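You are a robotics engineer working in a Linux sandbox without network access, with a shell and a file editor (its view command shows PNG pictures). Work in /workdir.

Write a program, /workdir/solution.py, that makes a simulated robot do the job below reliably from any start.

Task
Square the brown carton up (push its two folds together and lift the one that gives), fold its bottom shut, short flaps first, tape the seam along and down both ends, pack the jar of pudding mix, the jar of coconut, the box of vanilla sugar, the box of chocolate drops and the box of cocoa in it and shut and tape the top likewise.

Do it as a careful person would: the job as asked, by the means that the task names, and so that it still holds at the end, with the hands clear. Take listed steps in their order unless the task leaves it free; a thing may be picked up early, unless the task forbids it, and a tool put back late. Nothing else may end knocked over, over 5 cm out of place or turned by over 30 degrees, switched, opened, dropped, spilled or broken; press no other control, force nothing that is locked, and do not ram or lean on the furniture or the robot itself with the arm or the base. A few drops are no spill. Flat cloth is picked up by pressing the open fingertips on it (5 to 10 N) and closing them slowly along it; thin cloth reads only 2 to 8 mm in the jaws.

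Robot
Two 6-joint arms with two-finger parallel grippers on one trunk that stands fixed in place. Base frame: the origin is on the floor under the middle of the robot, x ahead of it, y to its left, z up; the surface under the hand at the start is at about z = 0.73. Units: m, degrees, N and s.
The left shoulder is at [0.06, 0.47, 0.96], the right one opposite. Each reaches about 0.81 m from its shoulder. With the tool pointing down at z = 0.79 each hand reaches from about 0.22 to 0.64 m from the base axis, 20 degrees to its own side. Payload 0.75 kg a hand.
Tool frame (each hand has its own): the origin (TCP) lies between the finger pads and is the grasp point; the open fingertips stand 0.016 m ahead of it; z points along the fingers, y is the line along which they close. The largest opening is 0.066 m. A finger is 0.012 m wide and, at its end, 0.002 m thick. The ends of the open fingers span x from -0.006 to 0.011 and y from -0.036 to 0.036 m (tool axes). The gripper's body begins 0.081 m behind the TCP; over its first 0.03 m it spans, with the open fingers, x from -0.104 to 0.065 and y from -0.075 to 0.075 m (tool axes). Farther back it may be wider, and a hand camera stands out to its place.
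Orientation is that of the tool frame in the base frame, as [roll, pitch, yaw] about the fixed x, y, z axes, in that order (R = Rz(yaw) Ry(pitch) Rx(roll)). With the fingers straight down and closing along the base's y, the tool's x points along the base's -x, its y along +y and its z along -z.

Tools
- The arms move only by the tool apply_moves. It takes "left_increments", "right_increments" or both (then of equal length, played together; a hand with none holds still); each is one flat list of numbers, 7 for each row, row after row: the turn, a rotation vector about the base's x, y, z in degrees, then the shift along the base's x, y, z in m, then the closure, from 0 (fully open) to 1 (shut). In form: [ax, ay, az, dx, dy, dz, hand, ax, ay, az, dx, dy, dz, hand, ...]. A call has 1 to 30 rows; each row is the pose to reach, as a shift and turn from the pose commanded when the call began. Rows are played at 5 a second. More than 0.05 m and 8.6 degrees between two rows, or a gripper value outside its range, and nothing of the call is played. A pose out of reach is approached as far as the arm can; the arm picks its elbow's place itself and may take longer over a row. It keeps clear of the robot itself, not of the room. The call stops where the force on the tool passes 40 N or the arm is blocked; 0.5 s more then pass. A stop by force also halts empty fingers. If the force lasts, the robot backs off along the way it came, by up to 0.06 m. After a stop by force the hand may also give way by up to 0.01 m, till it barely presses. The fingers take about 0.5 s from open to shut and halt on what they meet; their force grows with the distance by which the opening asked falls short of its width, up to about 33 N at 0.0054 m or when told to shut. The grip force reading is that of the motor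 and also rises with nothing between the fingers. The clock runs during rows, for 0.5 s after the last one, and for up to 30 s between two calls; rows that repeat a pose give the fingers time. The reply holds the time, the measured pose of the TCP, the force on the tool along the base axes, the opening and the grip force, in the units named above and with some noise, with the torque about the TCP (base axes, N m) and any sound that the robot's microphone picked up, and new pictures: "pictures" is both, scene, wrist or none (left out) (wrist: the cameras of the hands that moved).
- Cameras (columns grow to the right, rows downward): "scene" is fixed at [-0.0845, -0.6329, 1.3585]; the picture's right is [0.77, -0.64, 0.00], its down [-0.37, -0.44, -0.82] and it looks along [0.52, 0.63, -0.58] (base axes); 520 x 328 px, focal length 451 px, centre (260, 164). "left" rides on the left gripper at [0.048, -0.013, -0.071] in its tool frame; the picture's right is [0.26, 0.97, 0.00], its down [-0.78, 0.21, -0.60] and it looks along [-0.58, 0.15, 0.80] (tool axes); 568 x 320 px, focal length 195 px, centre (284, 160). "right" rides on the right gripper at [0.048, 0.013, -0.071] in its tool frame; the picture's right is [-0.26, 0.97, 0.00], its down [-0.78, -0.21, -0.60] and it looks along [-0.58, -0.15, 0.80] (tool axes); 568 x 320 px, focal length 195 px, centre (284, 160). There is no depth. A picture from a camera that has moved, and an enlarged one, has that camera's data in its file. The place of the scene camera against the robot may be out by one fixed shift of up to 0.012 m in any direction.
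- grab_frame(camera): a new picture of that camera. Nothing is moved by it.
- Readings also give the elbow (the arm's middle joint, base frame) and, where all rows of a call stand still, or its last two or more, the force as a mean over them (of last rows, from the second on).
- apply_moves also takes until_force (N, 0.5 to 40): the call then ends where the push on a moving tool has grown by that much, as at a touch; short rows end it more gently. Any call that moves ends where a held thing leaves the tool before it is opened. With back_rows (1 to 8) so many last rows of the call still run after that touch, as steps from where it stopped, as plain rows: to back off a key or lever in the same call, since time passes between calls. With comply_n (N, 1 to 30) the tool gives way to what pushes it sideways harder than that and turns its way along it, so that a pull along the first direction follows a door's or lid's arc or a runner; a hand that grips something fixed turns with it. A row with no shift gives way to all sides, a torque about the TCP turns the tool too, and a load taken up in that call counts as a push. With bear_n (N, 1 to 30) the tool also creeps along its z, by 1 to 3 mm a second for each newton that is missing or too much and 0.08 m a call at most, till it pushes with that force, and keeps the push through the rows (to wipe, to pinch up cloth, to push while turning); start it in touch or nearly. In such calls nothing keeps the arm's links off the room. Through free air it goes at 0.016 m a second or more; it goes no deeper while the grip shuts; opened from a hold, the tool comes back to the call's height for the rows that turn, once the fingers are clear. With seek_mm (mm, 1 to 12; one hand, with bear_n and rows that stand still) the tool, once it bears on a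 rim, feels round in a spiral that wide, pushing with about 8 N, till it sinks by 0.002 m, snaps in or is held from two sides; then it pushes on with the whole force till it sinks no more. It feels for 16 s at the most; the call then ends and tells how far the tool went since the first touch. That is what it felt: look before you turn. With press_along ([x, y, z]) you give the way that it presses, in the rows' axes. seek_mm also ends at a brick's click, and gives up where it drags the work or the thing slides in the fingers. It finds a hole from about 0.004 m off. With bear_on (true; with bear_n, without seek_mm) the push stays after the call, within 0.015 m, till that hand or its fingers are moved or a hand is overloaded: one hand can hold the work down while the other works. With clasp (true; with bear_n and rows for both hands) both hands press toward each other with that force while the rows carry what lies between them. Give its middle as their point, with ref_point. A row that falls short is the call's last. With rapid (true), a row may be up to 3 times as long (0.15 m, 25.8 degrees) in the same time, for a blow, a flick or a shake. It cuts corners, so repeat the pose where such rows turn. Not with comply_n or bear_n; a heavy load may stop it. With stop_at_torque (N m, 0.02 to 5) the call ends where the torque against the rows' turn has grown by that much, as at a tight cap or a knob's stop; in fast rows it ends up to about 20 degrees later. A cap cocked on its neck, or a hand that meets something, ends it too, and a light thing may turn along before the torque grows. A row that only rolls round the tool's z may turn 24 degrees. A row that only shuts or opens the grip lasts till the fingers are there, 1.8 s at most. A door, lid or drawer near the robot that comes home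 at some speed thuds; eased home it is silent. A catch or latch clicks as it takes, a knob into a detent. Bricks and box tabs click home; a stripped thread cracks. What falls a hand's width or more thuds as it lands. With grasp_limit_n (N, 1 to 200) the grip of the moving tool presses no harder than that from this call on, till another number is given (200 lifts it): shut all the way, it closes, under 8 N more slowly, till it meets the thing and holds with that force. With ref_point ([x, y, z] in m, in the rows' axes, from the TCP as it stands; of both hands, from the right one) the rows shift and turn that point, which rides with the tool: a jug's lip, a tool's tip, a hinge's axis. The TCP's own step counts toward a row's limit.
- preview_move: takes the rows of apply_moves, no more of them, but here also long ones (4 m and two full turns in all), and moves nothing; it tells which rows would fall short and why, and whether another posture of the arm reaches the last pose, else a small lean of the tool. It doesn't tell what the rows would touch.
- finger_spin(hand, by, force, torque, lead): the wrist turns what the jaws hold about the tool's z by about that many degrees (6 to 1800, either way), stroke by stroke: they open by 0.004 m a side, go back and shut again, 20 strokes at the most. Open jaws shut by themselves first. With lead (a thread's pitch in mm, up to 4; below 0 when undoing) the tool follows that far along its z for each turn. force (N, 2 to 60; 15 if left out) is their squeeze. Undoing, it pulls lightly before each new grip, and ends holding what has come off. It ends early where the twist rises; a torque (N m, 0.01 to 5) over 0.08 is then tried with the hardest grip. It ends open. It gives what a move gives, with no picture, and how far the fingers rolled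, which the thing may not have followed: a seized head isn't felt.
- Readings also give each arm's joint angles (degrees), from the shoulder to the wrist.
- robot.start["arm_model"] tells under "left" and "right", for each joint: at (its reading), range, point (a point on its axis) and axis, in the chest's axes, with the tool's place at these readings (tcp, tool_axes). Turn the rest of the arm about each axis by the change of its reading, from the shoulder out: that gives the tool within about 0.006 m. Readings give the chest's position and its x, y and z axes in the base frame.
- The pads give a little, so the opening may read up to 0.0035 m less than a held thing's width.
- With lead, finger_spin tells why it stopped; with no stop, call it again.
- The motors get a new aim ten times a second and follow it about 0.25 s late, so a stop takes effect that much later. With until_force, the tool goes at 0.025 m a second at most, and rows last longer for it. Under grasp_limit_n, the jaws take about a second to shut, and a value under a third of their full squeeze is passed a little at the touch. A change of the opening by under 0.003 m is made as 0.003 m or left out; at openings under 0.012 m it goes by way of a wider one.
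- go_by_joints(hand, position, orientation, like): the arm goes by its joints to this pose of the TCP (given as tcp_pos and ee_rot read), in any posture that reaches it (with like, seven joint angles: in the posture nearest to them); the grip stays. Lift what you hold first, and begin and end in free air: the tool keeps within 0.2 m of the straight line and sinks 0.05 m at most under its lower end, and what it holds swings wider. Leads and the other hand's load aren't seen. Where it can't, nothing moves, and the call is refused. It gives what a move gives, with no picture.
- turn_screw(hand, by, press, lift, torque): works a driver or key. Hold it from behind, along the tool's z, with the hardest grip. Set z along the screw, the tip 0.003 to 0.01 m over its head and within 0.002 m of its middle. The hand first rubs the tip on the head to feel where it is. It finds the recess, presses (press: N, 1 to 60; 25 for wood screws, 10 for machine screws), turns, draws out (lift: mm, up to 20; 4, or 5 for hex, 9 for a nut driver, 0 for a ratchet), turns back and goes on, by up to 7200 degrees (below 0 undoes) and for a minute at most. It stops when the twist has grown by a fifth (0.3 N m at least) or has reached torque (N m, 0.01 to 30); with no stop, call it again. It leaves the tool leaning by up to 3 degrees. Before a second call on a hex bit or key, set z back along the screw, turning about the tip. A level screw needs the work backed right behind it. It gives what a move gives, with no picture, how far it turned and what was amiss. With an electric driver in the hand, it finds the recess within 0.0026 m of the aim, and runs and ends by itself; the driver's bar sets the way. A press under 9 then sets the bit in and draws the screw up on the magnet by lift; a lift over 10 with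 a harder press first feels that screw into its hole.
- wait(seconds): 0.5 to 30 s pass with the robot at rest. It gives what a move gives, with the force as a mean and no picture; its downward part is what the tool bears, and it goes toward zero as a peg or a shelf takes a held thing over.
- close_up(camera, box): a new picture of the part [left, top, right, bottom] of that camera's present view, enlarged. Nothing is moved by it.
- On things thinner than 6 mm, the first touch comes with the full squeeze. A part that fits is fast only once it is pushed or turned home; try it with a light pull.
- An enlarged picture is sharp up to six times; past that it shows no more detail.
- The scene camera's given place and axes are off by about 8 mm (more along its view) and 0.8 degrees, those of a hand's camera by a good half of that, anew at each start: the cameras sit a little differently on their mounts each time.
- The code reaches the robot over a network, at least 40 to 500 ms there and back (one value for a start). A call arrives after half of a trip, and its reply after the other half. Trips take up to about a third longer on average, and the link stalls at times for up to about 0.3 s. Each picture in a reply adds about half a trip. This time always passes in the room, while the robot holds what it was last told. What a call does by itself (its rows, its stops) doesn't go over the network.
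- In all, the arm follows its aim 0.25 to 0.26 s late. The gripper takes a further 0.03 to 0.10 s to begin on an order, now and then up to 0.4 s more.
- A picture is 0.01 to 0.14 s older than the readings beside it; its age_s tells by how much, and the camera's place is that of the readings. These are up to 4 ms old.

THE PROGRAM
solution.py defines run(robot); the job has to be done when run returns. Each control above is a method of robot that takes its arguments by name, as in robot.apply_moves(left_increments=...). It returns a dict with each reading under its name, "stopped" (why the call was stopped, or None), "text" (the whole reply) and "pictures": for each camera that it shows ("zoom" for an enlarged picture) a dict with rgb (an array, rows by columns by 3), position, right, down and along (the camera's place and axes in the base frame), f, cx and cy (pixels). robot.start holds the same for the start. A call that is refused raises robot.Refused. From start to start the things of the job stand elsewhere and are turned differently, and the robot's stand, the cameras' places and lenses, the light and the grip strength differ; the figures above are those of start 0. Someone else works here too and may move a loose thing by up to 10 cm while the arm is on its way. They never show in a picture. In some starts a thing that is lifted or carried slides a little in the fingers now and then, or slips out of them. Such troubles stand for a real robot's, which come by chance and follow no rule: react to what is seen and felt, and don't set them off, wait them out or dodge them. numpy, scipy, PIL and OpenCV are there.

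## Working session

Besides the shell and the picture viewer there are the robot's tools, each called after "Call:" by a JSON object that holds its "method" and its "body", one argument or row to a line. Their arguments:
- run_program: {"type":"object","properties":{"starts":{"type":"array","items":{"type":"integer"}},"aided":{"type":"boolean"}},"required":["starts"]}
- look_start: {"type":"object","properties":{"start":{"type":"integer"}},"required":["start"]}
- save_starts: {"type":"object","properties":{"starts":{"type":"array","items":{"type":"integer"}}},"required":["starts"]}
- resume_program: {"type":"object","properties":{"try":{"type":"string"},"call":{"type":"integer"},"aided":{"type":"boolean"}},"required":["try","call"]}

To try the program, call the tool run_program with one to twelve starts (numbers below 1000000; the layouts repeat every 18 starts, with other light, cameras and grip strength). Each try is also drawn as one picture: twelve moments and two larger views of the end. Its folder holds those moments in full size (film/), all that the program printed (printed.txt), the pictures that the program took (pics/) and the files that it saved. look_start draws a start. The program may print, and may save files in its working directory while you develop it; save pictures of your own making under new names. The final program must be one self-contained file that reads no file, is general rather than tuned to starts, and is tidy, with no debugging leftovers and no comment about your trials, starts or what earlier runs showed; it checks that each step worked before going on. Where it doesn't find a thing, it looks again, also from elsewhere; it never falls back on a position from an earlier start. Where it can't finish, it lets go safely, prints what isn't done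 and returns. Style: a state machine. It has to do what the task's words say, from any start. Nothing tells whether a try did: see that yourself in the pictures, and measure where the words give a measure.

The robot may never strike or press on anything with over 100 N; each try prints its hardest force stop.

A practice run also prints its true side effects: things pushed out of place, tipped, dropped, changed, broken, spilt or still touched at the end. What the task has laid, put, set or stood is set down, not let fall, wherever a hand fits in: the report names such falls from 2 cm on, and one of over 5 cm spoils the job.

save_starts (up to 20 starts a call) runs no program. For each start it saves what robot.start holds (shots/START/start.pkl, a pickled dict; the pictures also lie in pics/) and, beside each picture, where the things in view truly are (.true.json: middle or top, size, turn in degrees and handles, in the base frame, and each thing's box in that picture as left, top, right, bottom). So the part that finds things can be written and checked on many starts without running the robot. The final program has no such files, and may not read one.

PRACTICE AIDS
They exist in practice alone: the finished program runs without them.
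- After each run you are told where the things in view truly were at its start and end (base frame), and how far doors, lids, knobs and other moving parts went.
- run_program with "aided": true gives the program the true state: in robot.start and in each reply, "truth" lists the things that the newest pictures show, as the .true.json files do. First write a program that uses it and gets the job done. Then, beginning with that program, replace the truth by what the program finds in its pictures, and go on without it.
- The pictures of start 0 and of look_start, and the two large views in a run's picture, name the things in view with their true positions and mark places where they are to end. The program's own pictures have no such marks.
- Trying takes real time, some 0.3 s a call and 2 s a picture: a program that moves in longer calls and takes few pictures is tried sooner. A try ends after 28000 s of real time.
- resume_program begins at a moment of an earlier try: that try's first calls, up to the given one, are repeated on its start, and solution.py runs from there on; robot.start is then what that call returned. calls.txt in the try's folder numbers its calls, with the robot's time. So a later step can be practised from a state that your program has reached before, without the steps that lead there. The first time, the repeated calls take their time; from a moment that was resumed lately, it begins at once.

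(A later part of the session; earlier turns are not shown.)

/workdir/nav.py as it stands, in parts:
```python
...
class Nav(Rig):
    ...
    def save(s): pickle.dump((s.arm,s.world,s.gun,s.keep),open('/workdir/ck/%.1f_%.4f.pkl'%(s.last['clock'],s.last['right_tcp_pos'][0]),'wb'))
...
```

```bash
cd /workdir; cat col.py nav.py
```

```text
from kin import *
Z=np.array([0,0,1.])
def _hand(op):
    s=[]
    for zz in np.arange(0.012,-0.08,-0.008):
        w=0.002+(0.016-zz)*0.28
        for sg in (-1,1): s.append([0.002,sg*(op/2+w/2),zz,max(w/2,0.006+0.06*(0.016-zz))])
    for y in np.linspace(-0.058,0.058,7):
        for x in (-0.01,0.01): s.append([x,y,-0.096,0.019])
    for x,zz in ((-0.05,-0.115),(-0.068,-0.105),(-0.087,-0.105),(-0.08,-0.125)):
        for y in (-0.008,0.008): s.append([x,y,zz,0.02])
    for y in (-0.013,0.013): s+=[[0.05,y,-0.078,0.017],[0.04,y,-0.098,0.02]]
    for zz in (-0.13,-0.16,-0.2): s.append([0,0,zz,0.04])
    return np.array(s)
def hand(p,R,op=0.):
    s=_hand(op); return np.c_[p+s[:,:3]@R.T,s[:,3]]
def arm(h,q,op=0.):
    p,R,e,w=fk(h,q,True); t=np.linspace(0,1,8)[:,None]
    return np.vstack([hand(p,R,op),np.c_[w+(e-w)*t,np.full(8,0.038)],np.c_[SH[h]+(e-SH[h])*t,np.full(8,0.04)]])
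def gap(a,b): return (np.linalg.norm(a[:,None,:3]-b[None,:,:3],axis=2)-a[:,None,3]-b[None,:,3]).min()
def boxgap(a,c,G,half):
    d=np.abs((a[:,:3]-c)@G)-half
    return (np.linalg.norm(np.maximum(d,0),axis=1)+np.minimum(d.max(1),0)-a[:,3]).min()
GP=np.array([-0.047,-0.0176,-0.005]); GR=Ry(-53)@DOWN@Rz(180); ROL=np.array([0.141,-0.050,0])
def gunspheres():
    s=[[x,-0.0176,0,0.016] for x in np.linspace(-0.14,-0.03,8)]
    for zz in (-0.014,0.014):
        s+=[[0.033+0.038*cs(a),0.01+0.038*sn(a),zz,0.016] for a in range(0,360,30)]
        s+=[[0.141,-0.05,zz,0.0125],[0.12,-0.037,zz,0.013],[0.1,-0.025,zz,0.014],[0.13,-0.025,zz,0.008]]
    return np.array(s)
GS=gunspheres()
def gunpose(roller,T,pitch):
    x=-T*cs(pitch)-Z*sn(pitch); y=-T*sn(pitch)+Z*cs(pitch); G=np.column_stack([x,y,np.cross(x,y)])
    return roller+G@(GP-ROL),G@GR
def gun(p,R):
    G=R@GR.T; return np.c_[p+(GS[:,:3]-GP)@G.T,GS[:,3]]
def tool(az,el,roll):
    """pointing along azimuth az, el below the horizontal; roll 0: camera underneath (DOWN tilted forward)"""
    return Rz(az)@Ry(el-90)@DOWN@Rz(roll)
def prong(S,al,H,sg,ai,li,hi,rho,w,psi=10,el=45):
    """sg=+1: hand at the +t end; one fingertip at (ai,li,hi) on the short flap, the other outside the long flap"""
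    t=np.array([cs(al),sn(al),0]); n=np.array([-sn(al),cs(al),0]); A=-sg*t; Lat=sg*n
    o=S+sg*t*0.111-Lat*0.0767+Z*H; P=o+A*ai+Lat*li+Z*(0.002+hi)
    R=tool(np.degrees(np.arctan2(A[1],A[0]))-psi,el,rho); d=R[:,1]; O=P+d*w-o-Z*0.002
    return (P+d*w/2-R@[0.002,0,0.016],R,1-w/0.066),(O@A,O@Lat,O[2],np.degrees(np.arctan2(O@Lat,O[2])+np.arcsin(0.004/np.hypot(O@Lat,O[2]))),np.hypot(O@Lat,O[2]))
from rig import *
from col import *
import time,os
TABLE=0.73
FIXED=[(np.array([0.5,0,0.5]),np.eye(3),np.array([1,2,0.225])),(np.array([0.0,0,0.6]),np.eye(3),np.array([0.15,1,0.23]))]
def box(c,yaw,half): return (np.array(c,float),Rz(yaw),np.array(half,float))
class Nav(Rig):
    def __init__(s,robot):
        Rig.__init__(s,robot); s.world={}; s.gun=False; s.keep={}; s.t0=time.time()
        for h in SG: s.arm[h].grip=float(np.clip(1-s.last[h+'_opening']/0.066,0,1)) if s.last[h+'_grasp_force']<5 else 1.
        f='/workdir/ck/%.1f_%.4f.pkl'%(s.last['clock'],s.last['right_tcp_pos'][0])
        if os.path.exists(f): s.arm,s.world,s.gun,s.keep=pickle.load(open(f,'rb')); print('checkpoint')
    def save(s): pickle.dump((s.arm,s.world,s.gun,s.keep),open('/workdir/ck/%.1f_%.4f.pkl'%(s.last['clock'],s.last['right_tcp_pos'][0]),'wb'))
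    def body(s,h,q):
        A=arm(h,q,0.066*(1-s.arm[h].grip))[:-6]
        return np.vstack([A,gun(*fk(h,q))]) if s.gun and h==R_ else A
    def room(s,h,q,other):
        A=s.body(h,q)
        return min(gap(A[::2],other[::2])-0.01,*[boxgap(A,*o) for o in FIXED+list(s.world.values())])
    def plan(s,h,q0,q1,want=0.03):
        o=R_ if h==L else L; other=s.body(o,s.arm[o].q); rng=np.random.default_rng(0)
        r0,r1=s.room(h,q0,other),s.room(h,q1,other); p0,p1=fk(h,q0)[0],fk(h,q1)[0]
        if min(r0,r1)<0: print('TIGHT',h,round(r0,3),round(r1,3))
        def free(a,c):
            n=int(np.abs((c-a)/[4,4,4,8,8,10]).max())+1
            for k in rng.permutation(n):
                q=a+(c-a)*(k+0.5)/n; p=fk(h,q)[0]
                need=min(want,r0-0.003+0.2*np.linalg.norm(p-p0),r1-0.003+0.2*np.linalg.norm(p-p1))
                if s.room(h,q,other)<need: return False
            return True
        if free(q0,q1): return [q1]
        C=[]
        for i in range(400):
            d=rng.normal(size=6)*[15,15,20,20,20,20]*(0.5+i/300)+[0,-12,0,0,0,0]; k=rng.uniform(0.1,0.9)
            via=[q0+(q1-q0)*k+d] if i%2 else [q0+d*0.7+(q1-q0)*0.1,q1+d*0.7-(q1-q0)*0.1]
            P=[q0,*via,q1]
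            if min(margin(q) for q in via)>5 and min(q[4] for q in via)>10: C.append((sum(np.abs((a-c)*[2,2,2,1,1,1]).max() for a,c in zip(P,P[1:])),i,P))
        for _,i,P in sorted(C):
            if all(free(a,c) for a,c in zip(P,P[1:])): return P[1:]
        raise RuntimeError('no way')
    def travel(s,h,p,R,g=None,q=None,**kw):
        a=s.arm[h]
        if g is not None: a.grip=g
        if q is None: q=ik(h,p,R,flip=0)
        if margin(q)<2: print('TRAVEL MARGIN',h,q)
        return s.swing({h:s.plan(h,a.q,q)},speed=1.3,**kw)
    def anchor(s,h):
        a=s.arm[h]; s.jump(h,a.p,a.R); a.bias=-SAG.copy()
```

```bash
cd /workdir; cat st.py
```

```text
from rig import *
z=Z; TABLE=0.73
def low(p,R,op):  # the tip of the finger on the -y side at p
    return (p-R@[0.002,-op/2,0.016],R,1-op/0.066)
def model(th):
    d=np.array([0,-cs(th),sn(th)]); n=np.array([0,sn(th),cs(th)]); h=np.array([0,0,0.0035]); V=np.array([0,0.11,0])
    return {'front':(h/2,-Z,0.0505),'back':(h*1.5+0.15*d,Z,0.0505),'left':(h+V+0.075*d+0.00175*n,n,0.047),'right':(h-V+0.075*d-0.00175*n,-n,0.047)}
TH=[2.]
def true_pose(r):
    T={t['name'][13:]:t for t in r['truth'] if t['name'].startswith('brown carton ') and 'now' in t}
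    for k in ('left wall','right wall','back wall'):
        if k in T: TH[0]=180-T[k]['now'] if k=='back wall' else T[k]['now']
    M=model(TH[0]); A=[]; B=[]; U=np.array([1.,0,0])
    for k,t in T.items():
        w=k.split(); c,n,e=M[w[0]]
        if w[1]=='wall': A.append(c); B.append(t['centre']); continue
        sg=1 if w[1]=='top' else -1
        A+=[c+sg*e*U,c+sg*(e+0.0375*cs(t['now']))*U-n*0.0375*sn(t['now'])]; B+=[t['pivot'],t['centre']]
    A=np.array(A); B=np.array(B); G=Rot.align_vectors(B-B.mean(0),A-A.mean(0))[0].as_matrix()
    return B.mean(0)-G@A.mean(0),G
def fr(b):
    C,G=true_pose(b.look('scene')); C[2]=TABLE; return C,Rz(np.degrees(np.arctan2(G[1,0],G[0,0])))
def rep(b,tag,cam='scene'):
    r=b.look(cam); b.save()
    try: C,G=true_pose(r); M=C+G@(model(TH[0])['front'][0]+model(TH[0])['back'][0])/2; s=f'mid {M.round(3)} u {G[:,0].round(2)} v {G[:,1].round(2)}'
    except Exception: s=''
    print(tag,angs(r),'|',s,'FL',b.force(L).round(),'FR',b.force(R_).round(),b.err(L)[:3].round(),b.err(R_)[:3].round())
def up(b,h,d): return {h:(b.arm[h].p+z*d,None)}
def drag(b,C1,yaw):
    C,G=fr(b); G1=Rz(yaw); o=np.array([0,-0.11,0.])
    b.jump(R_,C+G@o+z*0.12,G@DOWN)
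    b.go({R_:(C+G@o+z*0.04,G@DOWN,0)},{R_:(C+G@o+z*0.015,None),'step':0.008},{R_:(C1+G1@o+z*0.015,G1@DOWN),'step':0.012},{R_:(C1+G1@o+z*0.12,None)})
def pry(b):
    C,G=fr(b); u,v,_=G.T; P=lambda a,c,h: C+G@[a,c,h]; V=0.02
    RL=frame(u*sn(30)-v*sn(15)-z*0.83,u); RR=frame(v*cs(52)-z*sn(52),v)
    b.jump(L,*tip(P(-0.14,V,0.1),RL)[:2]); b.jump(R_,*tip(P(-0.112,-0.275,0.08),RR)[:2])
    b.go({L:tip(P(-0.14,V,0.015),RL)},{L:tip(P(-0.14,V,-0.003),RL),'step':0.005})
    zl=b.pose(L)[0][2]; dz=zl-tip(P(0,0,0),RL)[0][2]; print('dz',dz)
    b.go({L:tip(P(-0.137,V,dz+0.009),RL)},{L:tip(P(-0.133,V,dz+0.0055),RL)},step=0.004); print('over',b.pose(L)[0][2]-zl)
    b.go({L:tip(P(-0.121,V,dz+0.0055),RL)},step=0.004); print('push',b.pose(L)[0][2]-zl)
    b.go({L:tip(P(-0.123,V,dz-0.011),RL)},step=0.004); print('pin',b.pose(L)[0][2]-zl)
    C,G=fr(b); u,v,_=G.T
    b.go({R_:tip(P(-0.112,-0.275,0.015),RR)},{R_:tip(P(-0.112,-0.275,0.0),RR),'step':0.005},{R_:tip(P(-0.112,-0.25,0.001),RR),'step':0.005}); rep(b,'under')
    arc=lambda th,bias=0.018: {R_:tip(P(-0.110,-0.11-0.15*cs(th)+bias,0.15*sn(th)-0.008),RR)}
    b.go(arc(10),arc(20),arc(30),step=0.006); rep(b,30)
    b.go(arc(40),step=0.006); rep(b,40)
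    b.go(arc(50),step=0.006); rep(b,50)
    b.go(arc(40,0.01),arc(30,0.0),arc(25,-0.02),{R_:tip(P(-0.11,-0.28,0.12),RR)},step=0.01); rep(b,'back')
    b.go({L:tip(P(-0.14,V,0.012),RL)},{L:tip(P(-0.16,V,0.06),RL)},{L:tip(P(-0.16,V+0.05,0.16),RL)},step=0.012); rep(b,'free')
def square(b,legs):
    C,G=fr(b); u,v,_=G.T; P=lambda a,c,h: C+G@[a,c,h]
    hl=lambda el: frame(-v*cs(el)-z*sn(el),v)
    RL=hl(52); RR=frame(v*cs(72)-z*sn(72),v)
    b.jump(L,*tip(P(0,0.13,0.12),RL)[:2]); b.jump(R_,*low(P(0,-0.28,0.12),RR,0.066)[:2])
    def right(th):
        top=0.007+0.15*sn(th); s=0.02
        y=-0.11-0.15*cs(th)-0.0035*sn(th)+s/np.tan(np.radians(max(th,72)))
        return low(P(0,y+np.interp(th,[15,30,90,110],[0.005,0.012,0.006,0.003]),top-s+np.interp(th,[60,90],[0.0,-0.012])),RR,0.066)
    def left(th):
        k=np.interp(th,[92,100],[0,1])
        return tip(P(0,0.111+0.05*k,-0.003+0.02*k),RL)
    a=legs[0]
    b.go({L:tip(P(0,0.125,0.0),RL),R_:low(P(0,-0.272,0.15*sn(a)-0.013),RR,0.066)},step=0.015)
    b.go({L:left(a),R_:right(a)},step=0.006); rep(b,'set')
    for a,e in zip(legs,legs[1:]):
        b.go(*[{L:left(t),R_:right(t)} for t in np.linspace(a,e,int(abs(e-a)/3)+1)[1:]]); rep(b,e)
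    b.go({L:tip(P(0,0.17,0.1),RL),R_:(b.arm[R_].p-v*0.02+z*0.04,None)},{R_:(b.arm[R_].p-v*0.08+z*0.08,None)}); rep(b,'free')
def overbend(b,th0,th1,hold):
    C,G=fr(b); u,v,_=G.T; P=lambda a,c,h: C+G@[a,c,h]
    RR=frame(v*cs(72)-z*sn(72),v)
    def right(th,dz):
        top=0.007+0.15*sn(th); s=0.02
        y=-0.11-0.15*cs(th)-0.0035*sn(th)+s/np.tan(np.radians(max(th,72)))
        return {R_:low(P(0,y,top-s+dz),RR,0.066)}
    b.go(right(th0-4,0.03)); b.go(right(th0-2,0),right(th0,-0.012),*[right(t,-0.014) for t in np.arange(th0+2,th1+1,3)],step=0.008); rep(b,th1)
    if hold: b.r.wait(seconds=hold); rep(b,'held')
    b.go(*[right(t,-0.005) for t in np.arange(th1,85,-4)],right(80,0.01),right(78,0.04)); rep(b,'free')
def stand(b,S,yaw):
    C,G=fr(b); u,v,_=G.T; P=lambda a,c,h: C+G@[a,c,h]
    vm=-0.15*cs(TH[0]); R0=frame(u,-z); p0=P(-0.10,vm,0.1555)
    q=ik(R_,p0-u*0.06,R0,flip=0); print(q)
    b.go(up(b,R_,0.1)); b.jump(R_,p0-u*0.06+z*0.06,R0,q=ik(R_,p0-u*0.06+z*0.06,R0,q))
    b.go({R_:(p0-u*0.06,R0,0.3)},{R_:(p0,R0),'step':0.015},fine=1); b.go({R_:(None,None,1),'rows':3}); print('open',b.last['right_opening'])
    y0=np.degrees(np.arctan2(u[1],u[0])); p1=S+Rz(yaw)@[0.077,0,0]; keys=[]
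    for a in np.arange(5,91,5):
        k=a/90; p=p0+(p1-p0)*k; p[2]=TABLE+0.2255*sn(a)+0.1555*cs(a)+0.015
        keys.append({R_:(p,Rz((yaw-y0)*k)@rotv(v*a)@R0)})
    b.go(*keys[:9]); rep(b,'half'); b.go(*keys[9:]); rep(b,'hang')
    b.go(up(b,R_,-0.017),step=0.005); rep(b,'down'); b.go({R_:(None,None,0.4),'rows':3},up(b,R_,0.06)); rep(b,'stood')
def seat(b):
    """centre on the table and axes (x along the seam) of the standing carton"""
    C,G=true_pose(b.look('scene')); M=C+G@(model(TH[0])['front'][0]+model(TH[0])['back'][0])/2
    a=np.degrees(np.arctan2(G[1,1],G[0,1])); a=a%180
    return np.array([M[0],M[1],TABLE]),Rz(a)
def shorts(b,legs,H=0.1725):
    S,G=seat(b); t=G[:,0]; side={L:1,R_:-1}
    def pose(h,f,r=0.052):
        e=side[h]*t; d=-e*sn(f)+z*cs(f); n=e*cs(f)+z*sn(f)
        el=np.interp(f,[0,90,135],[45,55,62])
        return tip(S+e*0.11+z*H+d*r+n*0.005,frame(-e*cs(el)-z*sn(el),e*side[h]))
    for h in side:
        p,R,g=pose(h,-25); b.jump(h,p+z*0.06,R)
    b.go({h:pose(h,-25) for h in side}); a=-25
    for e,hold in legs:
        b.go(*[{h:pose(h,f) for h in side} for f in np.linspace(a,e,int(abs(e-a)/8)+2)[1:]]); a=e
        if hold: b.r.wait(seconds=hold)
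        rep(b,e)
from nav import *
def stamp(b,tag): print('TIME',tag,'sim',b.last['clock'],'real',round(time.time()-b.t0))
def standing(b,S,al,top=0.252): b.world['carton']=box([S[0],S[1],TABLE+top/2],al,[0.115,0.08,top/2])
def yaw_of(G): return np.degrees(np.arctan2(G[1,0],G[0,0]))
def twist(b,S1,al1,H=0.176):
    S,G=seat(b); al=yaw_of(G); standing(b,S,al)
    g=lambda S,al,h: (S+Rz(al)@[0,0.077,H+0.055+h],Rz(al)@DOWN)
    b.travel(R_,*g(S,al,0.05),0.3); b.go({R_:g(S,al,0)},fine=1); b.go({R_:(None,None,1),'rows':3})
    b.go({R_:g(S,al,0.005)},*[{R_:g(S+(S1-S)*k,al+(al1-al)*k,0.006)} for k in (0.25,0.5,0.75,1)],{R_:g(S1,al1,-0.002)},step=0.015)
    b.go({R_:(None,None,0.4),'rows':3},{R_:g(S1,al1,0.06)}); standing(b,S1,al1); rep(b,'twisted')
def longs(b,legs,H=0.176):
    S,G=seat(b); al=yaw_of(G); t,n,_=G.T; side={L:-1,R_:1}; standing(b,S,al,H+0.076)
    RT={L:tool(al+120,45,0),R_:tool(al-90,50,0)}
    def pose(h,f,r=0.052):
        e=side[h]*n; d=-e*sn(f)+z*cs(f); m=e*cs(f)+z*sn(f)
        return tip(S+e*0.077+z*H+d*r+m*np.interp(f,[0,90],[0.005,-0.004]),RT[h])
    for h in side: b.travel(h,*pose(h,-30))
    b.trim(list(side)); rep(b,'there'); a=-30
    for e,hold in legs:
        b.go(*[{h:pose(h,f) for h in side} for f in np.linspace(a,e,int(abs(e-a)/8)+2)[1:]]); a=e
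        if hold: b.r.wait(seconds=hold)
        rep(b,e)
def prongs(b,H=0.1728,hold=6):
    S,G=seat(b); al=yaw_of(G); side={L:1,R_:-1}; standing(b,S,al,H+0.079)
    K=lambda *a: {h:prong(S,al,H,sg,*a)[0] for h,sg in side.items()}
    for h,w in K(-0.035,0.018,0.075,25,0.066).items(): b.travel(h,*w)
    b.go(K(0.025,0.026,0.022,25,0.066),step=0.015,fine=1); rep(b,'astride')
    b.go(K(0.03,0.028,-0.006,35,0.066),step=0.008); rep(b,'shorts')
    b.go(K(0.03,0.04,-0.006,48,0.066),K(0.03,0.052,-0.006,54,0.066),step=0.006); rep(b,30)
    b.go(K(0.03,0.062,-0.004,58,0.06),K(0.025,0.066,0,62,0.055),step=0.006); rep(b,55)
    b.go(K(-0.014,0.072,-0.008,70,0.066),step=0.008); rep(b,'out')
    b.go(K(-0.014,0.078,-0.03,70,0.066),K(-0.014,0.08,-0.048,70,0.066),step=0.008); rep(b,'down')
    b.r.wait(seconds=hold)
    b.go(K(-0.02,0.07,0.0,70,0.066),K(-0.06,0.05,0.06,60,0.066)); rep(b,'free')
def hold(b,S,al,H,x=0.085):
    t=Rz(al)[:,0]; R=tool(al+180,42,0); P=lambda h,w: tip(S+t*x+z*(H+h),R,1-w/0.066)
    b.travel(L,*P(0.075,0.066)); b.go({L:P(0.045,0.066)},fine=1)
    b.go({L:P(0.025,0.06)},{L:P(0.01,0.04)},{L:P(-0.008,0.028)},step=0.006); rep(b,'held')
def getgun(b):
    b.travel(R_,[0.42,-0.55,0.95],DOWN,0); g=thing(b.look('right'),'red tape gun'); print(g)
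    G=Rz(g['yaw']); p=np.array(g['centre'])+G@GP; b.home=(p,G)
    for dy in (0,4,-4,8,-8):
        R=Rz(dy)@G@Ry(6)@GR; qs=[ik(R_,p+z*h,R,flip=0) for h in (0,0.05,0.1)]
        if max(abs(q[3]) for q in qs)<166 and np.ptp([q[3] for q in qs])<90: break
    print(dy,qs); b.world['gun']=box(g['centre'],g['yaw'],[0.16,0.065,0.03])
    b.travel(R_,p+z*0.07,R,0.2); b.go({R_:(p+z*0.03,R)},fine=1); b.go({R_:(p,R)},step=0.01,fine=1); print(b.err(R_))
    b.go({R_:(None,None,1),'rows':3}); b.go(up(b,R_,0.1),step=0.012,pictures='wrist'); b.gun=True; del b.world['gun']
    print('gun',b.last['right_opening'],thing(b.last,'red tape gun'),b.pose(R_)[0])
def spread(b,H=0.1728):
    S,G=seat(b); al=yaw_of(G); t,n,_=G.T; standing(b,S,al,H+0.079)
    RR=Rz(al-90)@DOWN; RL=tool(al+145,46,-28); RY=tool(al-90,50,0)
    W=lambda h,w,y=0.021: tip(S+n*y+z*(H+h),RR,1-w/0.066)
    def at(e,f,r,x,soft):
        d=-e*sn(f)+z*cs(f); m=e*cs(f)+z*sn(f)
        return S+t*x+e*0.077+z*(H+0.003)+d*r+m*0.004+np.interp(f,[0,25],[0,1])*(-e*cs(f)*soft-z*sn(f)*0.01)
    X=lambda f,w=0.066,dn=0,r=0.047: low(at(-n,f,r,0.035,0.024)+n*dn,RL,w)
    Y=lambda f,dn=0: tip(at(n,f,0.058,0.02,0.008)+n*dn,RY)
    b.travel(R_,*W(0.09,0.04,0.004)); b.travel(L,*X(-25))
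    b.go({R_:W(0.03,0.04,0.004)},fine=1); b.go({R_:W(0.0,0.04,0.004)},{R_:W(0.0,0.04)},step=0.01); b.go({R_:W(0.0,0.066)}); b.go({R_:W(-0.021,0.066)},step=0.006); rep(b,'down')
    b.go(*[{L:X(f,r=0.057)} for f in (-16,-8,0,8,16,24,32,40,48,56,64,72,78)]); rep(b,78)
    b.r.wait(seconds=4)
    b.go(*[{L:X(f,r=0.057)} for f in (64,50)],{L:X(38,r=0.057),R_:W(-0.012,0.066)},{L:X(26),R_:W(-0.008,0.066)},{L:X(12)}); rep(b,12)
    b.go({R_:W(-0.005,0.04)},{R_:W(0.11,0.04,0.004)}); rep(b,'out')
    b.travel(R_,*Y(-30)); b.go({R_:Y(-10)},{R_:Y(2),L:X(22)},step=0.01); rep(b,'there')
    b.go(*[{L:X(f),R_:Y(8)} for f in (30,40,50,60)]); rep(b,60)
    b.go(*[{L:X(f),R_:Y(np.interp(f,[70,95],[8,-2]))} for f in (70,80,90,100)],{L:X(100,0.056)}); rep(b,100); print(b.last['left_opening'])
    b.go(*[{R_:Y(f),L:X(100,0.056,np.interp(f,[0,20],[0,0.014]))} for f in (4,10,16,24,32)]); rep(b,32)
    b.go(*[{R_:Y(f),L:X(100,0.056,0.014*cs(f))} for f in (40,48,56,64)]); rep(b,64)
    b.go(*[{R_:Y(f),L:X(100,0.056,0.014*cs(f))} for f in (72,80,90,95)]); rep(b,95)
    b.r.wait(seconds=8)
    b.go({L:X(100,0.066)},{L:X(80),R_:Y(80)},{L:X(65),R_:Y(65)},{L:X(50),R_:Y(50)},{L:X(30),R_:Y(30)},step=0.012); b.go({h:(b.arm[h].p+z*0.07,None) for h in SG}); rep(b,'free')
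def tapes(b,tag,cam='scene'):
    rep(b,tag,cam); r=b.last
    print('    ',[t for t in r['truth'] if 'tape' in t['name']])
```

```bash
cd /workdir; cat solution.py; cat out.sh; cat zm.py; cat vis.py
```

```text
import sys,time; sys.path.insert(0,'/workdir')
from st import *
def run(robot):
    b=Nav(robot); stamp(b,0); b.gun=True; b.arm[R_].grip=1
    S,G=seat(b); al=yaw_of(G); standing(b,S,al,0.18); T,n,_=G.T; H=0.178; E=0.126
    b.anchor(R_)
    K=lambda a,h,p: {R_:gunpose(S+T*a+z*(H+h)-n*0.005,T,p)}
    def see(tag,P):
        rep(b,tag); t=b.last['text']; print('     ',[l for l in t.split('\n') if 'sound' in l.lower() or 'hear' in l.lower()],[t['name'] for t in b.last['truth'] if 'tape' in t['name']])
        zoom(robot,'scene',b.pics['scene'],P,0.11)
    b.go(K(-E-0.02,-0.045,80),fine=1)
    b.go(K(-E,-0.045,80),K(-E+0.014,-0.045,80),step=0.005); rep(b,14)
    b.go(K(-E+0.02,-0.045,80),step=0.005); see('touch',S+z*H-T*0.1)
    b.go(K(-E+0.02,-0.02,80),K(-E+0.02,0,78),step=0.006); see('up',S+z*H-T*0.1)
    b.go(K(-0.10,0.005,70),K(-0.06,0.005,64),K(0.02,0.005,58),step=0.008); see('mid',S+z*H-T*0.05)
    b.go(up(b,L,0.04),{L:(b.arm[L].p+z*0.08+T*0.05,None)},step=0.012); b.anchor(L); rep(b,'left off')
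    RL=tool(al+120,45,0); P=lambda h: tip(S-n*0.052-T*0.02+z*(H+h),RL)
    b.travel(L,*P(0.04)); b.go({L:P(0.01)},{L:P(-0.016)},step=0.008); see('rehold',S+z*H)
    b.go(K(0.10,0.005,47),step=0.008); see('end',S+z*H+T*0.05)
    b.go(K(0.115,0.003,43),K(E-0.002,-0.006,40),K(E-0.003,-0.02,38),step=0.005); see('over',S+z*H+T*0.1)
    b.go(K(E-0.004,-0.05,38),step=0.006); see('down',S+z*H+T*0.1)
cut -c1-${2:-220} $(ls -d /workdir/runs/* | tail -1)/printed.txt | tail -${1:-60}
import sys,glob
from PIL import Image
d=sorted(glob.glob('/workdir/runs/*'))[-1] if len(sys.argv)<3 else glob.glob('/workdir/runs/'+sys.argv[2]+'*')[0]
fs=sorted(glob.glob(d+'/pics/*'+sys.argv[1]+'.png'))[-12:]; print([f.split('/')[-1] for f in fs])
c=3 if len(fs)>4 else 2; w=1260//c; h=w*10//16
M=Image.new('RGB',(w*c,h*((len(fs)+c-1)//c)))
for i,f in enumerate(fs): M.paste(Image.open(f).convert('RGB').resize((w,h),Image.LANCZOS).point(lambda v:min(255,v*1.4)),(w*(i%c),h*(i//c)))
M.save('/workdir/view/m.png')
import numpy as np, json, cv2
from PIL import Image, ImageDraw
def load(path):
    path=path.replace('.png','')
    c=json.load(open(path+'.json')); c['rgb']=np.array(Image.open(path+'.png').convert('RGB'))
    for k in ('position','right','down','along'): c[k]=np.array(c[k],float)
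    return c
def proj(c,P):
    d=np.asarray(P,float)-c['position']; z=d@c['along']
    return np.stack([c['cx']+c['f']*(d@c['right'])/z,c['cy']+c['f']*(d@c['down'])/z],-1)
def ray(c,u,v): 
    d=c['along']+c['right']*(u-c['cx'])/c['f']+c['down']*(v-c['cy'])/c['f']; return d/np.linalg.norm(d)
def hit(c,u,v,z):
    d=ray(c,u,v); return c['position']+d*(z-c['position'][2])/d[2]
def ortho(c,o,ex,ey,xr,yr,res=0.0005,grid=0.01,gain=1.0):
    xs=np.arange(xr[0],xr[1],res); ys=np.arange(yr[1],yr[0],-res)
    X,Y=np.meshgrid(xs,ys); P=np.asarray(o)+X[...,None]*np.asarray(ex)+Y[...,None]*np.asarray(ey)
    uv=proj(c,P).astype(np.float32)-0.5
    im=cv2.remap(c['rgb'],uv[...,0],uv[...,1],cv2.INTER_CUBIC)
    im=Image.fromarray(np.clip(im*gain,0,255).astype(np.uint8)); d=ImageDraw.Draw(im,'RGBA')
    if grid:
        for x in np.arange(np.ceil(xr[0]/grid),xr[1]/grid)*grid:
            u=(x-xr[0])/res; m=round(x/grid)%5==0; d.line([u,0,u,im.height],fill=(0,255,255,110 if m else 40))
            if m: d.text((u+2,2),'%.0f'%(x*1000),fill=(255,255,0))
        for y in np.arange(np.ceil(yr[0]/grid),yr[1]/grid)*grid:
            v=(yr[1]-y)/res; m=round(y/grid)%5==0; d.line([0,v,im.width,v],fill=(0,255,255,110 if m else 40))
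            if m: d.text((2,v+2),'%.0f'%(y*1000),fill=(255,255,0))
    return im
```

```bash
cd /workdir; sh out.sh 40 260; ls runs/060*; ls runs/060*/pics | tail -30; tail -40 runs/060*/calls.txt | cut -c1-200; python zm.py zoom
```

```text
TIME 0 sim 404.4 real 0
14 bB=90.3 fB=90.3 lB=90.0 rB=90.0 w=89.8 | mid [ 0.427 -0.129  0.856] u [ 0. -0. -1.] v [-0.86  0.51 -0.  ] FL [ 1. -2. 13.] FR [22.  6. -1.] [0. 0. 0.] [ 5. -6. -8.]
touch bB=90.3 fB=90.3 lB=90.0 rB=90.0 w=89.8 | mid [ 0.426 -0.129  0.857] u [ 0.01 -0.   -1.  ] v [-0.86  0.52 -0.01] FL [ 0. -2. 14.] FR [22.  6. -1.] [0. 0. 0.] [ 6. -6. -7.]
      [] ['red tape gun']
up bB=90.3 bT=0.8 fB=90.3 lB=90.0 rB=90.0 w=89.8 | mid [ 0.423 -0.127  0.86 ] u [ 0.03 -0.02 -1.  ] v [-0.86  0.52 -0.04] FL [-1. -2. 15.] FR [10.  1. -9.] [ 0. -0.  1.] [ 4. -4. -8.]
      [] ['red tape gun']
mid bB=90.3 bT=-0.3 fB=90.3 lB=90.0 rB=90.0 w=88.8 | mid [ 0.421 -0.127  0.856] u [ 0.  0. -1.] v [-0.86  0.52  0.  ] FL [-5.  2. 14.] FR [10. -8.  4.] [-4. -2.  0.] [ 12. -14.   6.]
      [] ['red tape gun']
STOP stopped in row 10 (left hand): the force on the tool passed its limit at 40 N (the readings are from after the stop); the commanded pose is now the me
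left off bB=90.3 bT=0.3 fB=90.3 lB=90.0 rB=90.0 w=88.8 | mid [ 0.42  -0.126  0.856] u [-0.  0. -1.] v [-0.85  0.52  0.  ] FL [-0. -1.  4.] FR [-1. -2. -2.] [ 0. -0. -2.] [ 1. -5.  8.]
TIGHT left -0.003 0.015
rehold bB=90.3 bT=0.3 fB=90.2 lB=90.0 rB=90.0 w=88.8 | mid [ 0.42  -0.126  0.856] u [-0.  0. -1.] v [-0.85  0.52  0.  ] FL [ 8. -8. 12.] FR [ 0.  1. -0.] [-2. -6. 16.] [ 1. -5.  8.]
      [] ['red tape gun']
end bB=90.3 bT=0.3 fB=90.2 lB=90.0 rB=90.0 w=88.8 | mid [ 0.42  -0.126  0.856] u [-0. -0. -1.] v [-0.85  0.52  0.  ] FL [ 8. -8. 13.] FR [  0. -15.  -7.] [-2. -6. 16.] [ 4. -6. 13.]
      [] ['red tape gun']
over bB=90.3 bT=0.4 fB=90.1 lB=90.0 rB=90.0 w=88.8 | mid [ 0.42  -0.126  0.856] u [-0. -0. -1.] v [-0.85  0.52  0.  ] FL [ 6. -5. 12.] FR [-0.  2.  8.] [-2. -6. 16.] [ 2. -6. 21.]
      [] ['red tape gun']
down bB=90.3 bT=-1.1 fB=90.3 lB=90.0 rB=90.0 w=88.8 | mid [ 0.419 -0.127  0.856] u [ 0.  0. -1.] v [-0.85  0.52 -0.  ] FL [ 4. -4. 12.] FR [-2.  2. 11.] [-2. -6. 16.] [ 2. -3. 24.]
      [] ['red tape gun']
calls.txt
film
film.png
pics
printed.txt
solution.py
239_scene.json
239_scene.png
240_zoom.json
240_zoom.png
242_scene.json
242_scene.png
243_zoom.json
243_zoom.png
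245_scene.json
245_scene.png
246_zoom.json
246_zoom.png
249_scene.json
249_scene.png
252_scene.json
252_scene.png
253_zoom.json
253_zoom.png
255_scene.json
255_scene.png
256_zoom.json
256_zoom.png
258_scene.json
258_scene.png
259_zoom.json
259_zoom.png
261_scene.json
261_scene.png
262_zoom.json
262_zoom.png
178 388.1 s apply_moves
179 389.4 s apply_moves
180 390.6 s apply_moves
181 393.7 s apply_moves
182 394.1 s grab_frame
183 394.8 s grab_frame
184 402.1 s apply_moves
185 404.0 s apply_moves
186 404.4 s grab_frame
187 405.1 s grab_frame
188 406.5 s go_by_joints
189 407.6 s apply_moves
190 408.8 s apply_moves
191 411.1 s apply_moves
192 411.6 s grab_frame
193 413.1 s apply_moves
194 413.6 s grab_frame
195 414.2 s close_up
196 417.3 s apply_moves
197 417.7 s grab_frame
198 418.4 s close_up
199 424.8 s apply_moves
200 425.2 s grab_frame
201 425.9 s close_up
202 429.1 s apply_moves
203 430.3 s go_by_joints
204 430.8 s grab_frame
205 437.0 s apply_moves
206 439.6 s apply_moves
207 440.1 s grab_frame
208 440.7 s close_up
209 444.9 s apply_moves
210 445.3 s grab_frame
211 446.0 s close_up
212 450.1 s apply_moves
213 450.6 s grab_frame
214 451.2 s close_up
215 453.6 s apply_moves
216 454.0 s grab_frame
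217 454.7 s close_up
['240_zoom.png', '243_zoom.png', '246_zoom.png', '253_zoom.png', '256_zoom.png', '259_zoom.png', '262_zoom.png']
```

View /workdir/view/m.png

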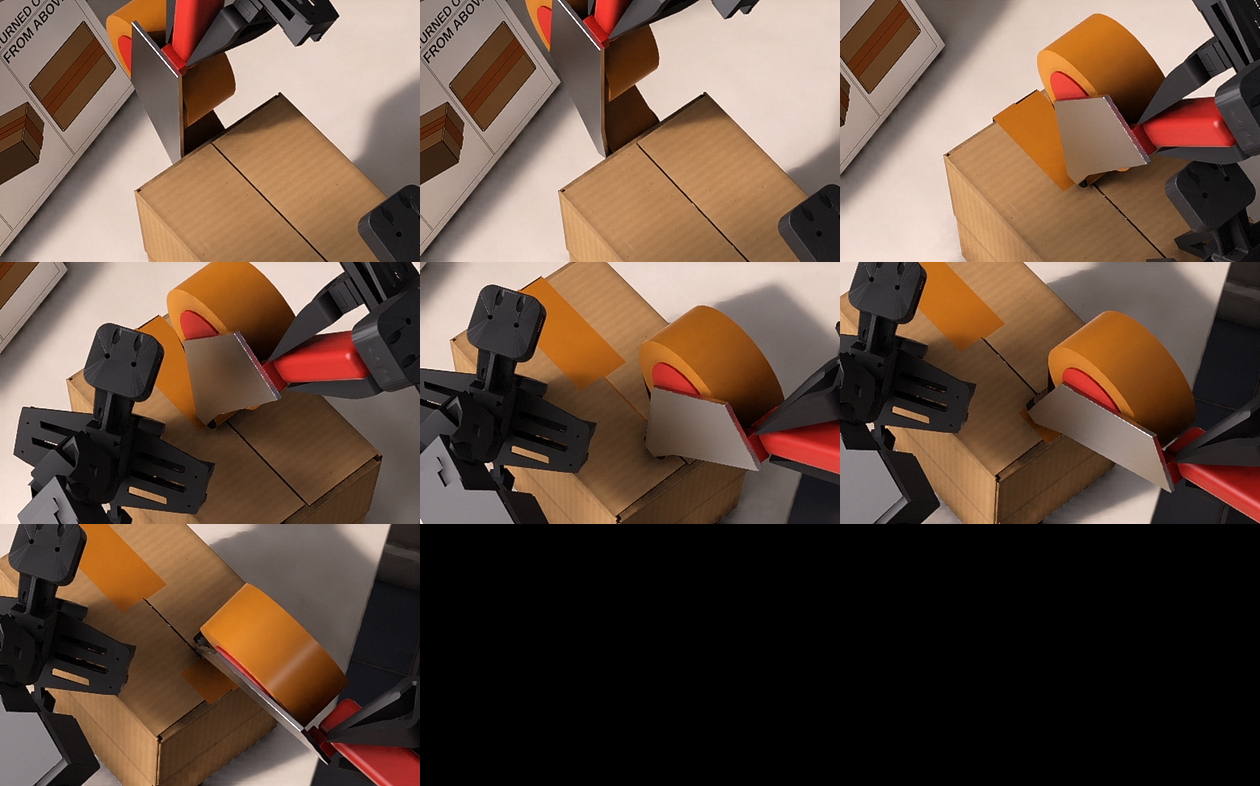

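```bash
cd /workdir; ls view | head -50; ls shots/15 shots/15/pics; cat shots/15/pics/*scene.true.json | head -c 6000
```

```text
a.png
a.py
b.png
m.png
t0.png
t1.png
t2.png
t3.png
t4.png
t5.png
t6.png
z.png
shots/15:
pics
start.pkl

shots/15/pics:
000_left.json
000_left.png
000_left.true.json
000_right.json
000_right.png
000_right.true.json
000_scene.json
000_scene.png
000_scene.true.json
{"time_s": 0.0, "things": [{"name": "jar of pudding mix", "centre": [0.342, 0.039, 0.763], "size": [0.054, 0.054, 0.066], "yaw": -177.0, "tilt": 0, "foot_top_z": [0.73, 0.796], "box": [263, 205, 284, 231]}, {"name": "brown carton inside", "top": [0.366, -0.17, 0.808], "size": [0.208, 0.138], "yaw": -85.0}, {"name": "jar of coconut", "centre": [0.458, 0.146, 0.763], "size": [0.054, 0.054, 0.066], "yaw": 45.0, "tilt": 0, "foot_top_z": [0.73, 0.796], "box": [206, 228, 229, 255]}, {"name": "box of vanilla sugar", "centre": [0.339, 0.197, 0.748], "size": [0.07, 0.04, 0.036], "yaw": 158.0, "tilt": 0, "foot_top_z": [0.73, 0.766], "box": [239, 261, 270, 294]}, {"name": "box of chocolate drops", "centre": [0.631, 0.171, 0.749], "size": [0.08, 0.045, 0.038], "yaw": 46.0, "tilt": 0, "foot_top_z": [0.73, 0.768], "box": [133, 215, 171, 247]}, {"name": "box of cocoa", "centre": [0.504, 0.269, 0.761], "size": [0.052, 0.045, 0.062], "yaw": -164.0, "tilt": 0, "foot_top_z": [0.73, 0.792], "box": [168, 270, 195, 294]}, {"name": "brown carton left wall", "centre": [0.407, -0.131, 0.738], "moves": "turns", "axis": [-1.0, -0.09, 0.0], "pivot": [0.414, -0.206, 0.739], "now": 2.0, "shut_open": [90.0, 0.0], "box": [247, 133, 292, 188]}, {"name": "brown carton left bottom flap", "centre": [0.322, -0.139, 0.738], "handles": [[0.295, -0.165, 0.739]], "moves": "turns", "axis": [0.09, -1.0, 0.03], "pivot": [0.36,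 -0.135, 0.738], "now": 0.0, "shut_open": [90.0, 0.0], "box": [281, 141, 318, 193]}, {"name": "brown carton front bottom flap", "centre": [0.322, -0.174, 0.732], "handles": [[0.289, -0.141, 0.732]], "moves": "turns", "axis": [-0.09, 1.0, 0.0], "pivot": [0.36, -0.171, 0.732], "now": 0.0, "shut_open": [90.0, 0.0], "box": [283, 140, 319, 193]}, {"name": "brown carton left top flap", "centre": [0.491, -0.123, 0.738], "handles": [[0.521, -0.121, 0.738]], "moves": "turns", "axis": [-0.09, 1.0, -0.03], "pivot": [0.453, -0.127, 0.738], "now": 0.0, "shut_open": [90.0, 0.0], "box": [222, 129, 260, 179]}, {"name": "brown carton front top flap", "centre": [0.499, -0.158, 0.732], "handles": [[0.528, -0.155, 0.732]], "moves": "turns", "axis": [0.09, -1.0, 0.0], "pivot": [0.46, -0.162, 0.732], "now": 0.0, "shut_open": [90.0, 0.0], "box": [221, 127, 259, 179]}, {"name": "brown carton back wall", "centre": [0.423, -0.315, 0.741], "moves": "turns", "axis": [-1.0, -0.09, 0.0], "pivot": [0.433, -0.425, 0.739], "now": 178.0, "shut_open": [90.0, 0.0], "box": [259, 77, 309, 141]}, {"name": "brown carton back bottom flap", "centre": [0.335, -0.323, 0.741], "handles": [[0.309, -0.361, 0.741]], "moves": "turns", "axis": [0.09, -1.0, 0.0], "pivot": [0.373, -0.32, 0.741], "now": 0.0, "shut_open": [90.0, 0.0], "box": [294, 80, 332, 145]}, {"name": "brown carton back top flap", "centre": [0.512, -0.307, 0.741], "handles": [[0.542, -0.305, 0.741]], "moves": "turns", "axis": [-0.09, 1.0, 0.0], "pivot": [0.474, -0.311, 0.741], "now": 0.0, "shut_open": [90.0, 0.0], "box": [234, 69, 266, 132]}, {"name": "carton leaflet", "centre": [0.797, -0.151, 0.863], "size": [0.42, 0.193, 0.265], "yaw": -103.0, "tilt": 0, "foot_top_z": [0.73, 0.995], "box": [49, 0, 215, 187]}]}
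```

```bash
cd /workdir; ls runs/0{02,03,04,05}*/pics | head -80; cat mont.py
```

```text
runs/002_start6/pics:
000_left.json
000_left.png
000_right.json
000_right.png
000_scene.json
000_scene.png
001_zoom.json
001_zoom.png
002_zoom.json
002_zoom.png
003_zoom.json
003_zoom.png
004_zoom.json
004_zoom.png
005_zoom.json
005_zoom.png
006_zoom.json
006_zoom.png
007_zoom.json
007_zoom.png

runs/003_start8/pics:
000_left.json
000_left.png
000_right.json
000_right.png
000_scene.json
000_scene.png
001_right.json
001_right.png
001_scene.json
001_scene.png
002_right.json
002_right.png
003_zoom.json
003_zoom.png
004_right.json
004_right.png
005_zoom.json
005_zoom.png
006_right.json
006_right.png
008_zoom.json
008_zoom.png
009_right.json
009_right.png
010_zoom.json
010_zoom.png
011_right.json
011_right.png
011_scene.json
011_scene.png
012_zoom.json
012_zoom.png

runs/004_start10/pics:
000_left.json
000_left.png
000_right.json
000_right.png
000_scene.json
000_scene.png
001_right.json
001_right.png
001_scene.json
001_scene.png
002_zoom.json
002_zoom.png
003_zoom.json
003_zoom.png
004_right.json
004_right.png
005_zoom.json
005_zoom.png
006_right.json
006_right.png
008_zoom.json
008_zoom.png
009_right.json
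import sys
from PIL import Image, ImageDraw
def mont(paths,out,cols=2,scale=1.0,labels=None):
    ims=[Image.open(p).convert('RGB') for p in paths]
    ims=[i.resize((int(i.width*scale),int(i.height*scale)),Image.LANCZOS) for i in ims]
    w=max(i.width for i in ims);h=max(i.height for i in ims)
    rows=(len(ims)+cols-1)//cols
    M=Image.new('RGB',(w*cols,h*rows))
    d=ImageDraw.Draw(M)
    for k,i in enumerate(ims):
        M.paste(i,((k%cols)*w,(k//cols)*h))
        d.text(((k%cols)*w+3,(k//cols)*h+3),labels[k] if labels else '/'.join(paths[k].split('/')[-3:]),fill=(255,255,0))
    M.save(out)
if __name__=='__main__':
    mont(sys.argv[4:],sys.argv[1],int(sys.argv[2]),float(sys.argv[3]))
```

```bash
cd /workdir; python mont.py view/m.png 3 0.4 runs/002_start6/pics/00[1-7]_zoom.png runs/003_start8/pics/*zoom.png; python -c "
from PIL import Image; print(Image.open('/workdir/view/m.png').size)"
```

```text
(681, 524)
```

View /workdir/view/m.png

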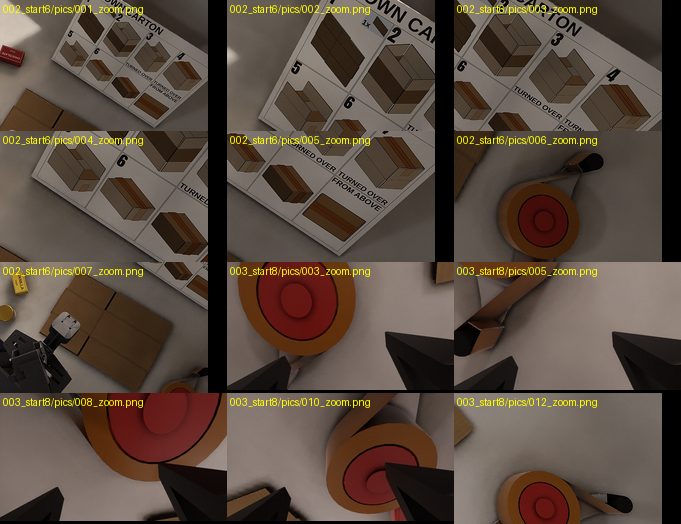

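```bash
cd /workdir; python - <<'E'
from PIL import Image
ims=[Image.open(f'runs/002_start6/pics/00{i}_zoom.png').convert('RGB').point(lambda v:min(255,v*1.8)) for i in (3,4,5)]
M=Image.new('RGB',(1300,820))
for i,m in enumerate(ims): M.paste(m.resize((650,410),Image.LANCZOS),(650*(i%2),410*(i//2)))
M.paste(Image.open('runs/002_start6/pics/006_zoom.png').convert('RGB').point(lambda v:min(255,v*2.5)).resize((650,410),Image.LANCZOS),(650,410))
M.save('view/m.png')
E
```

```text
(no output)
```

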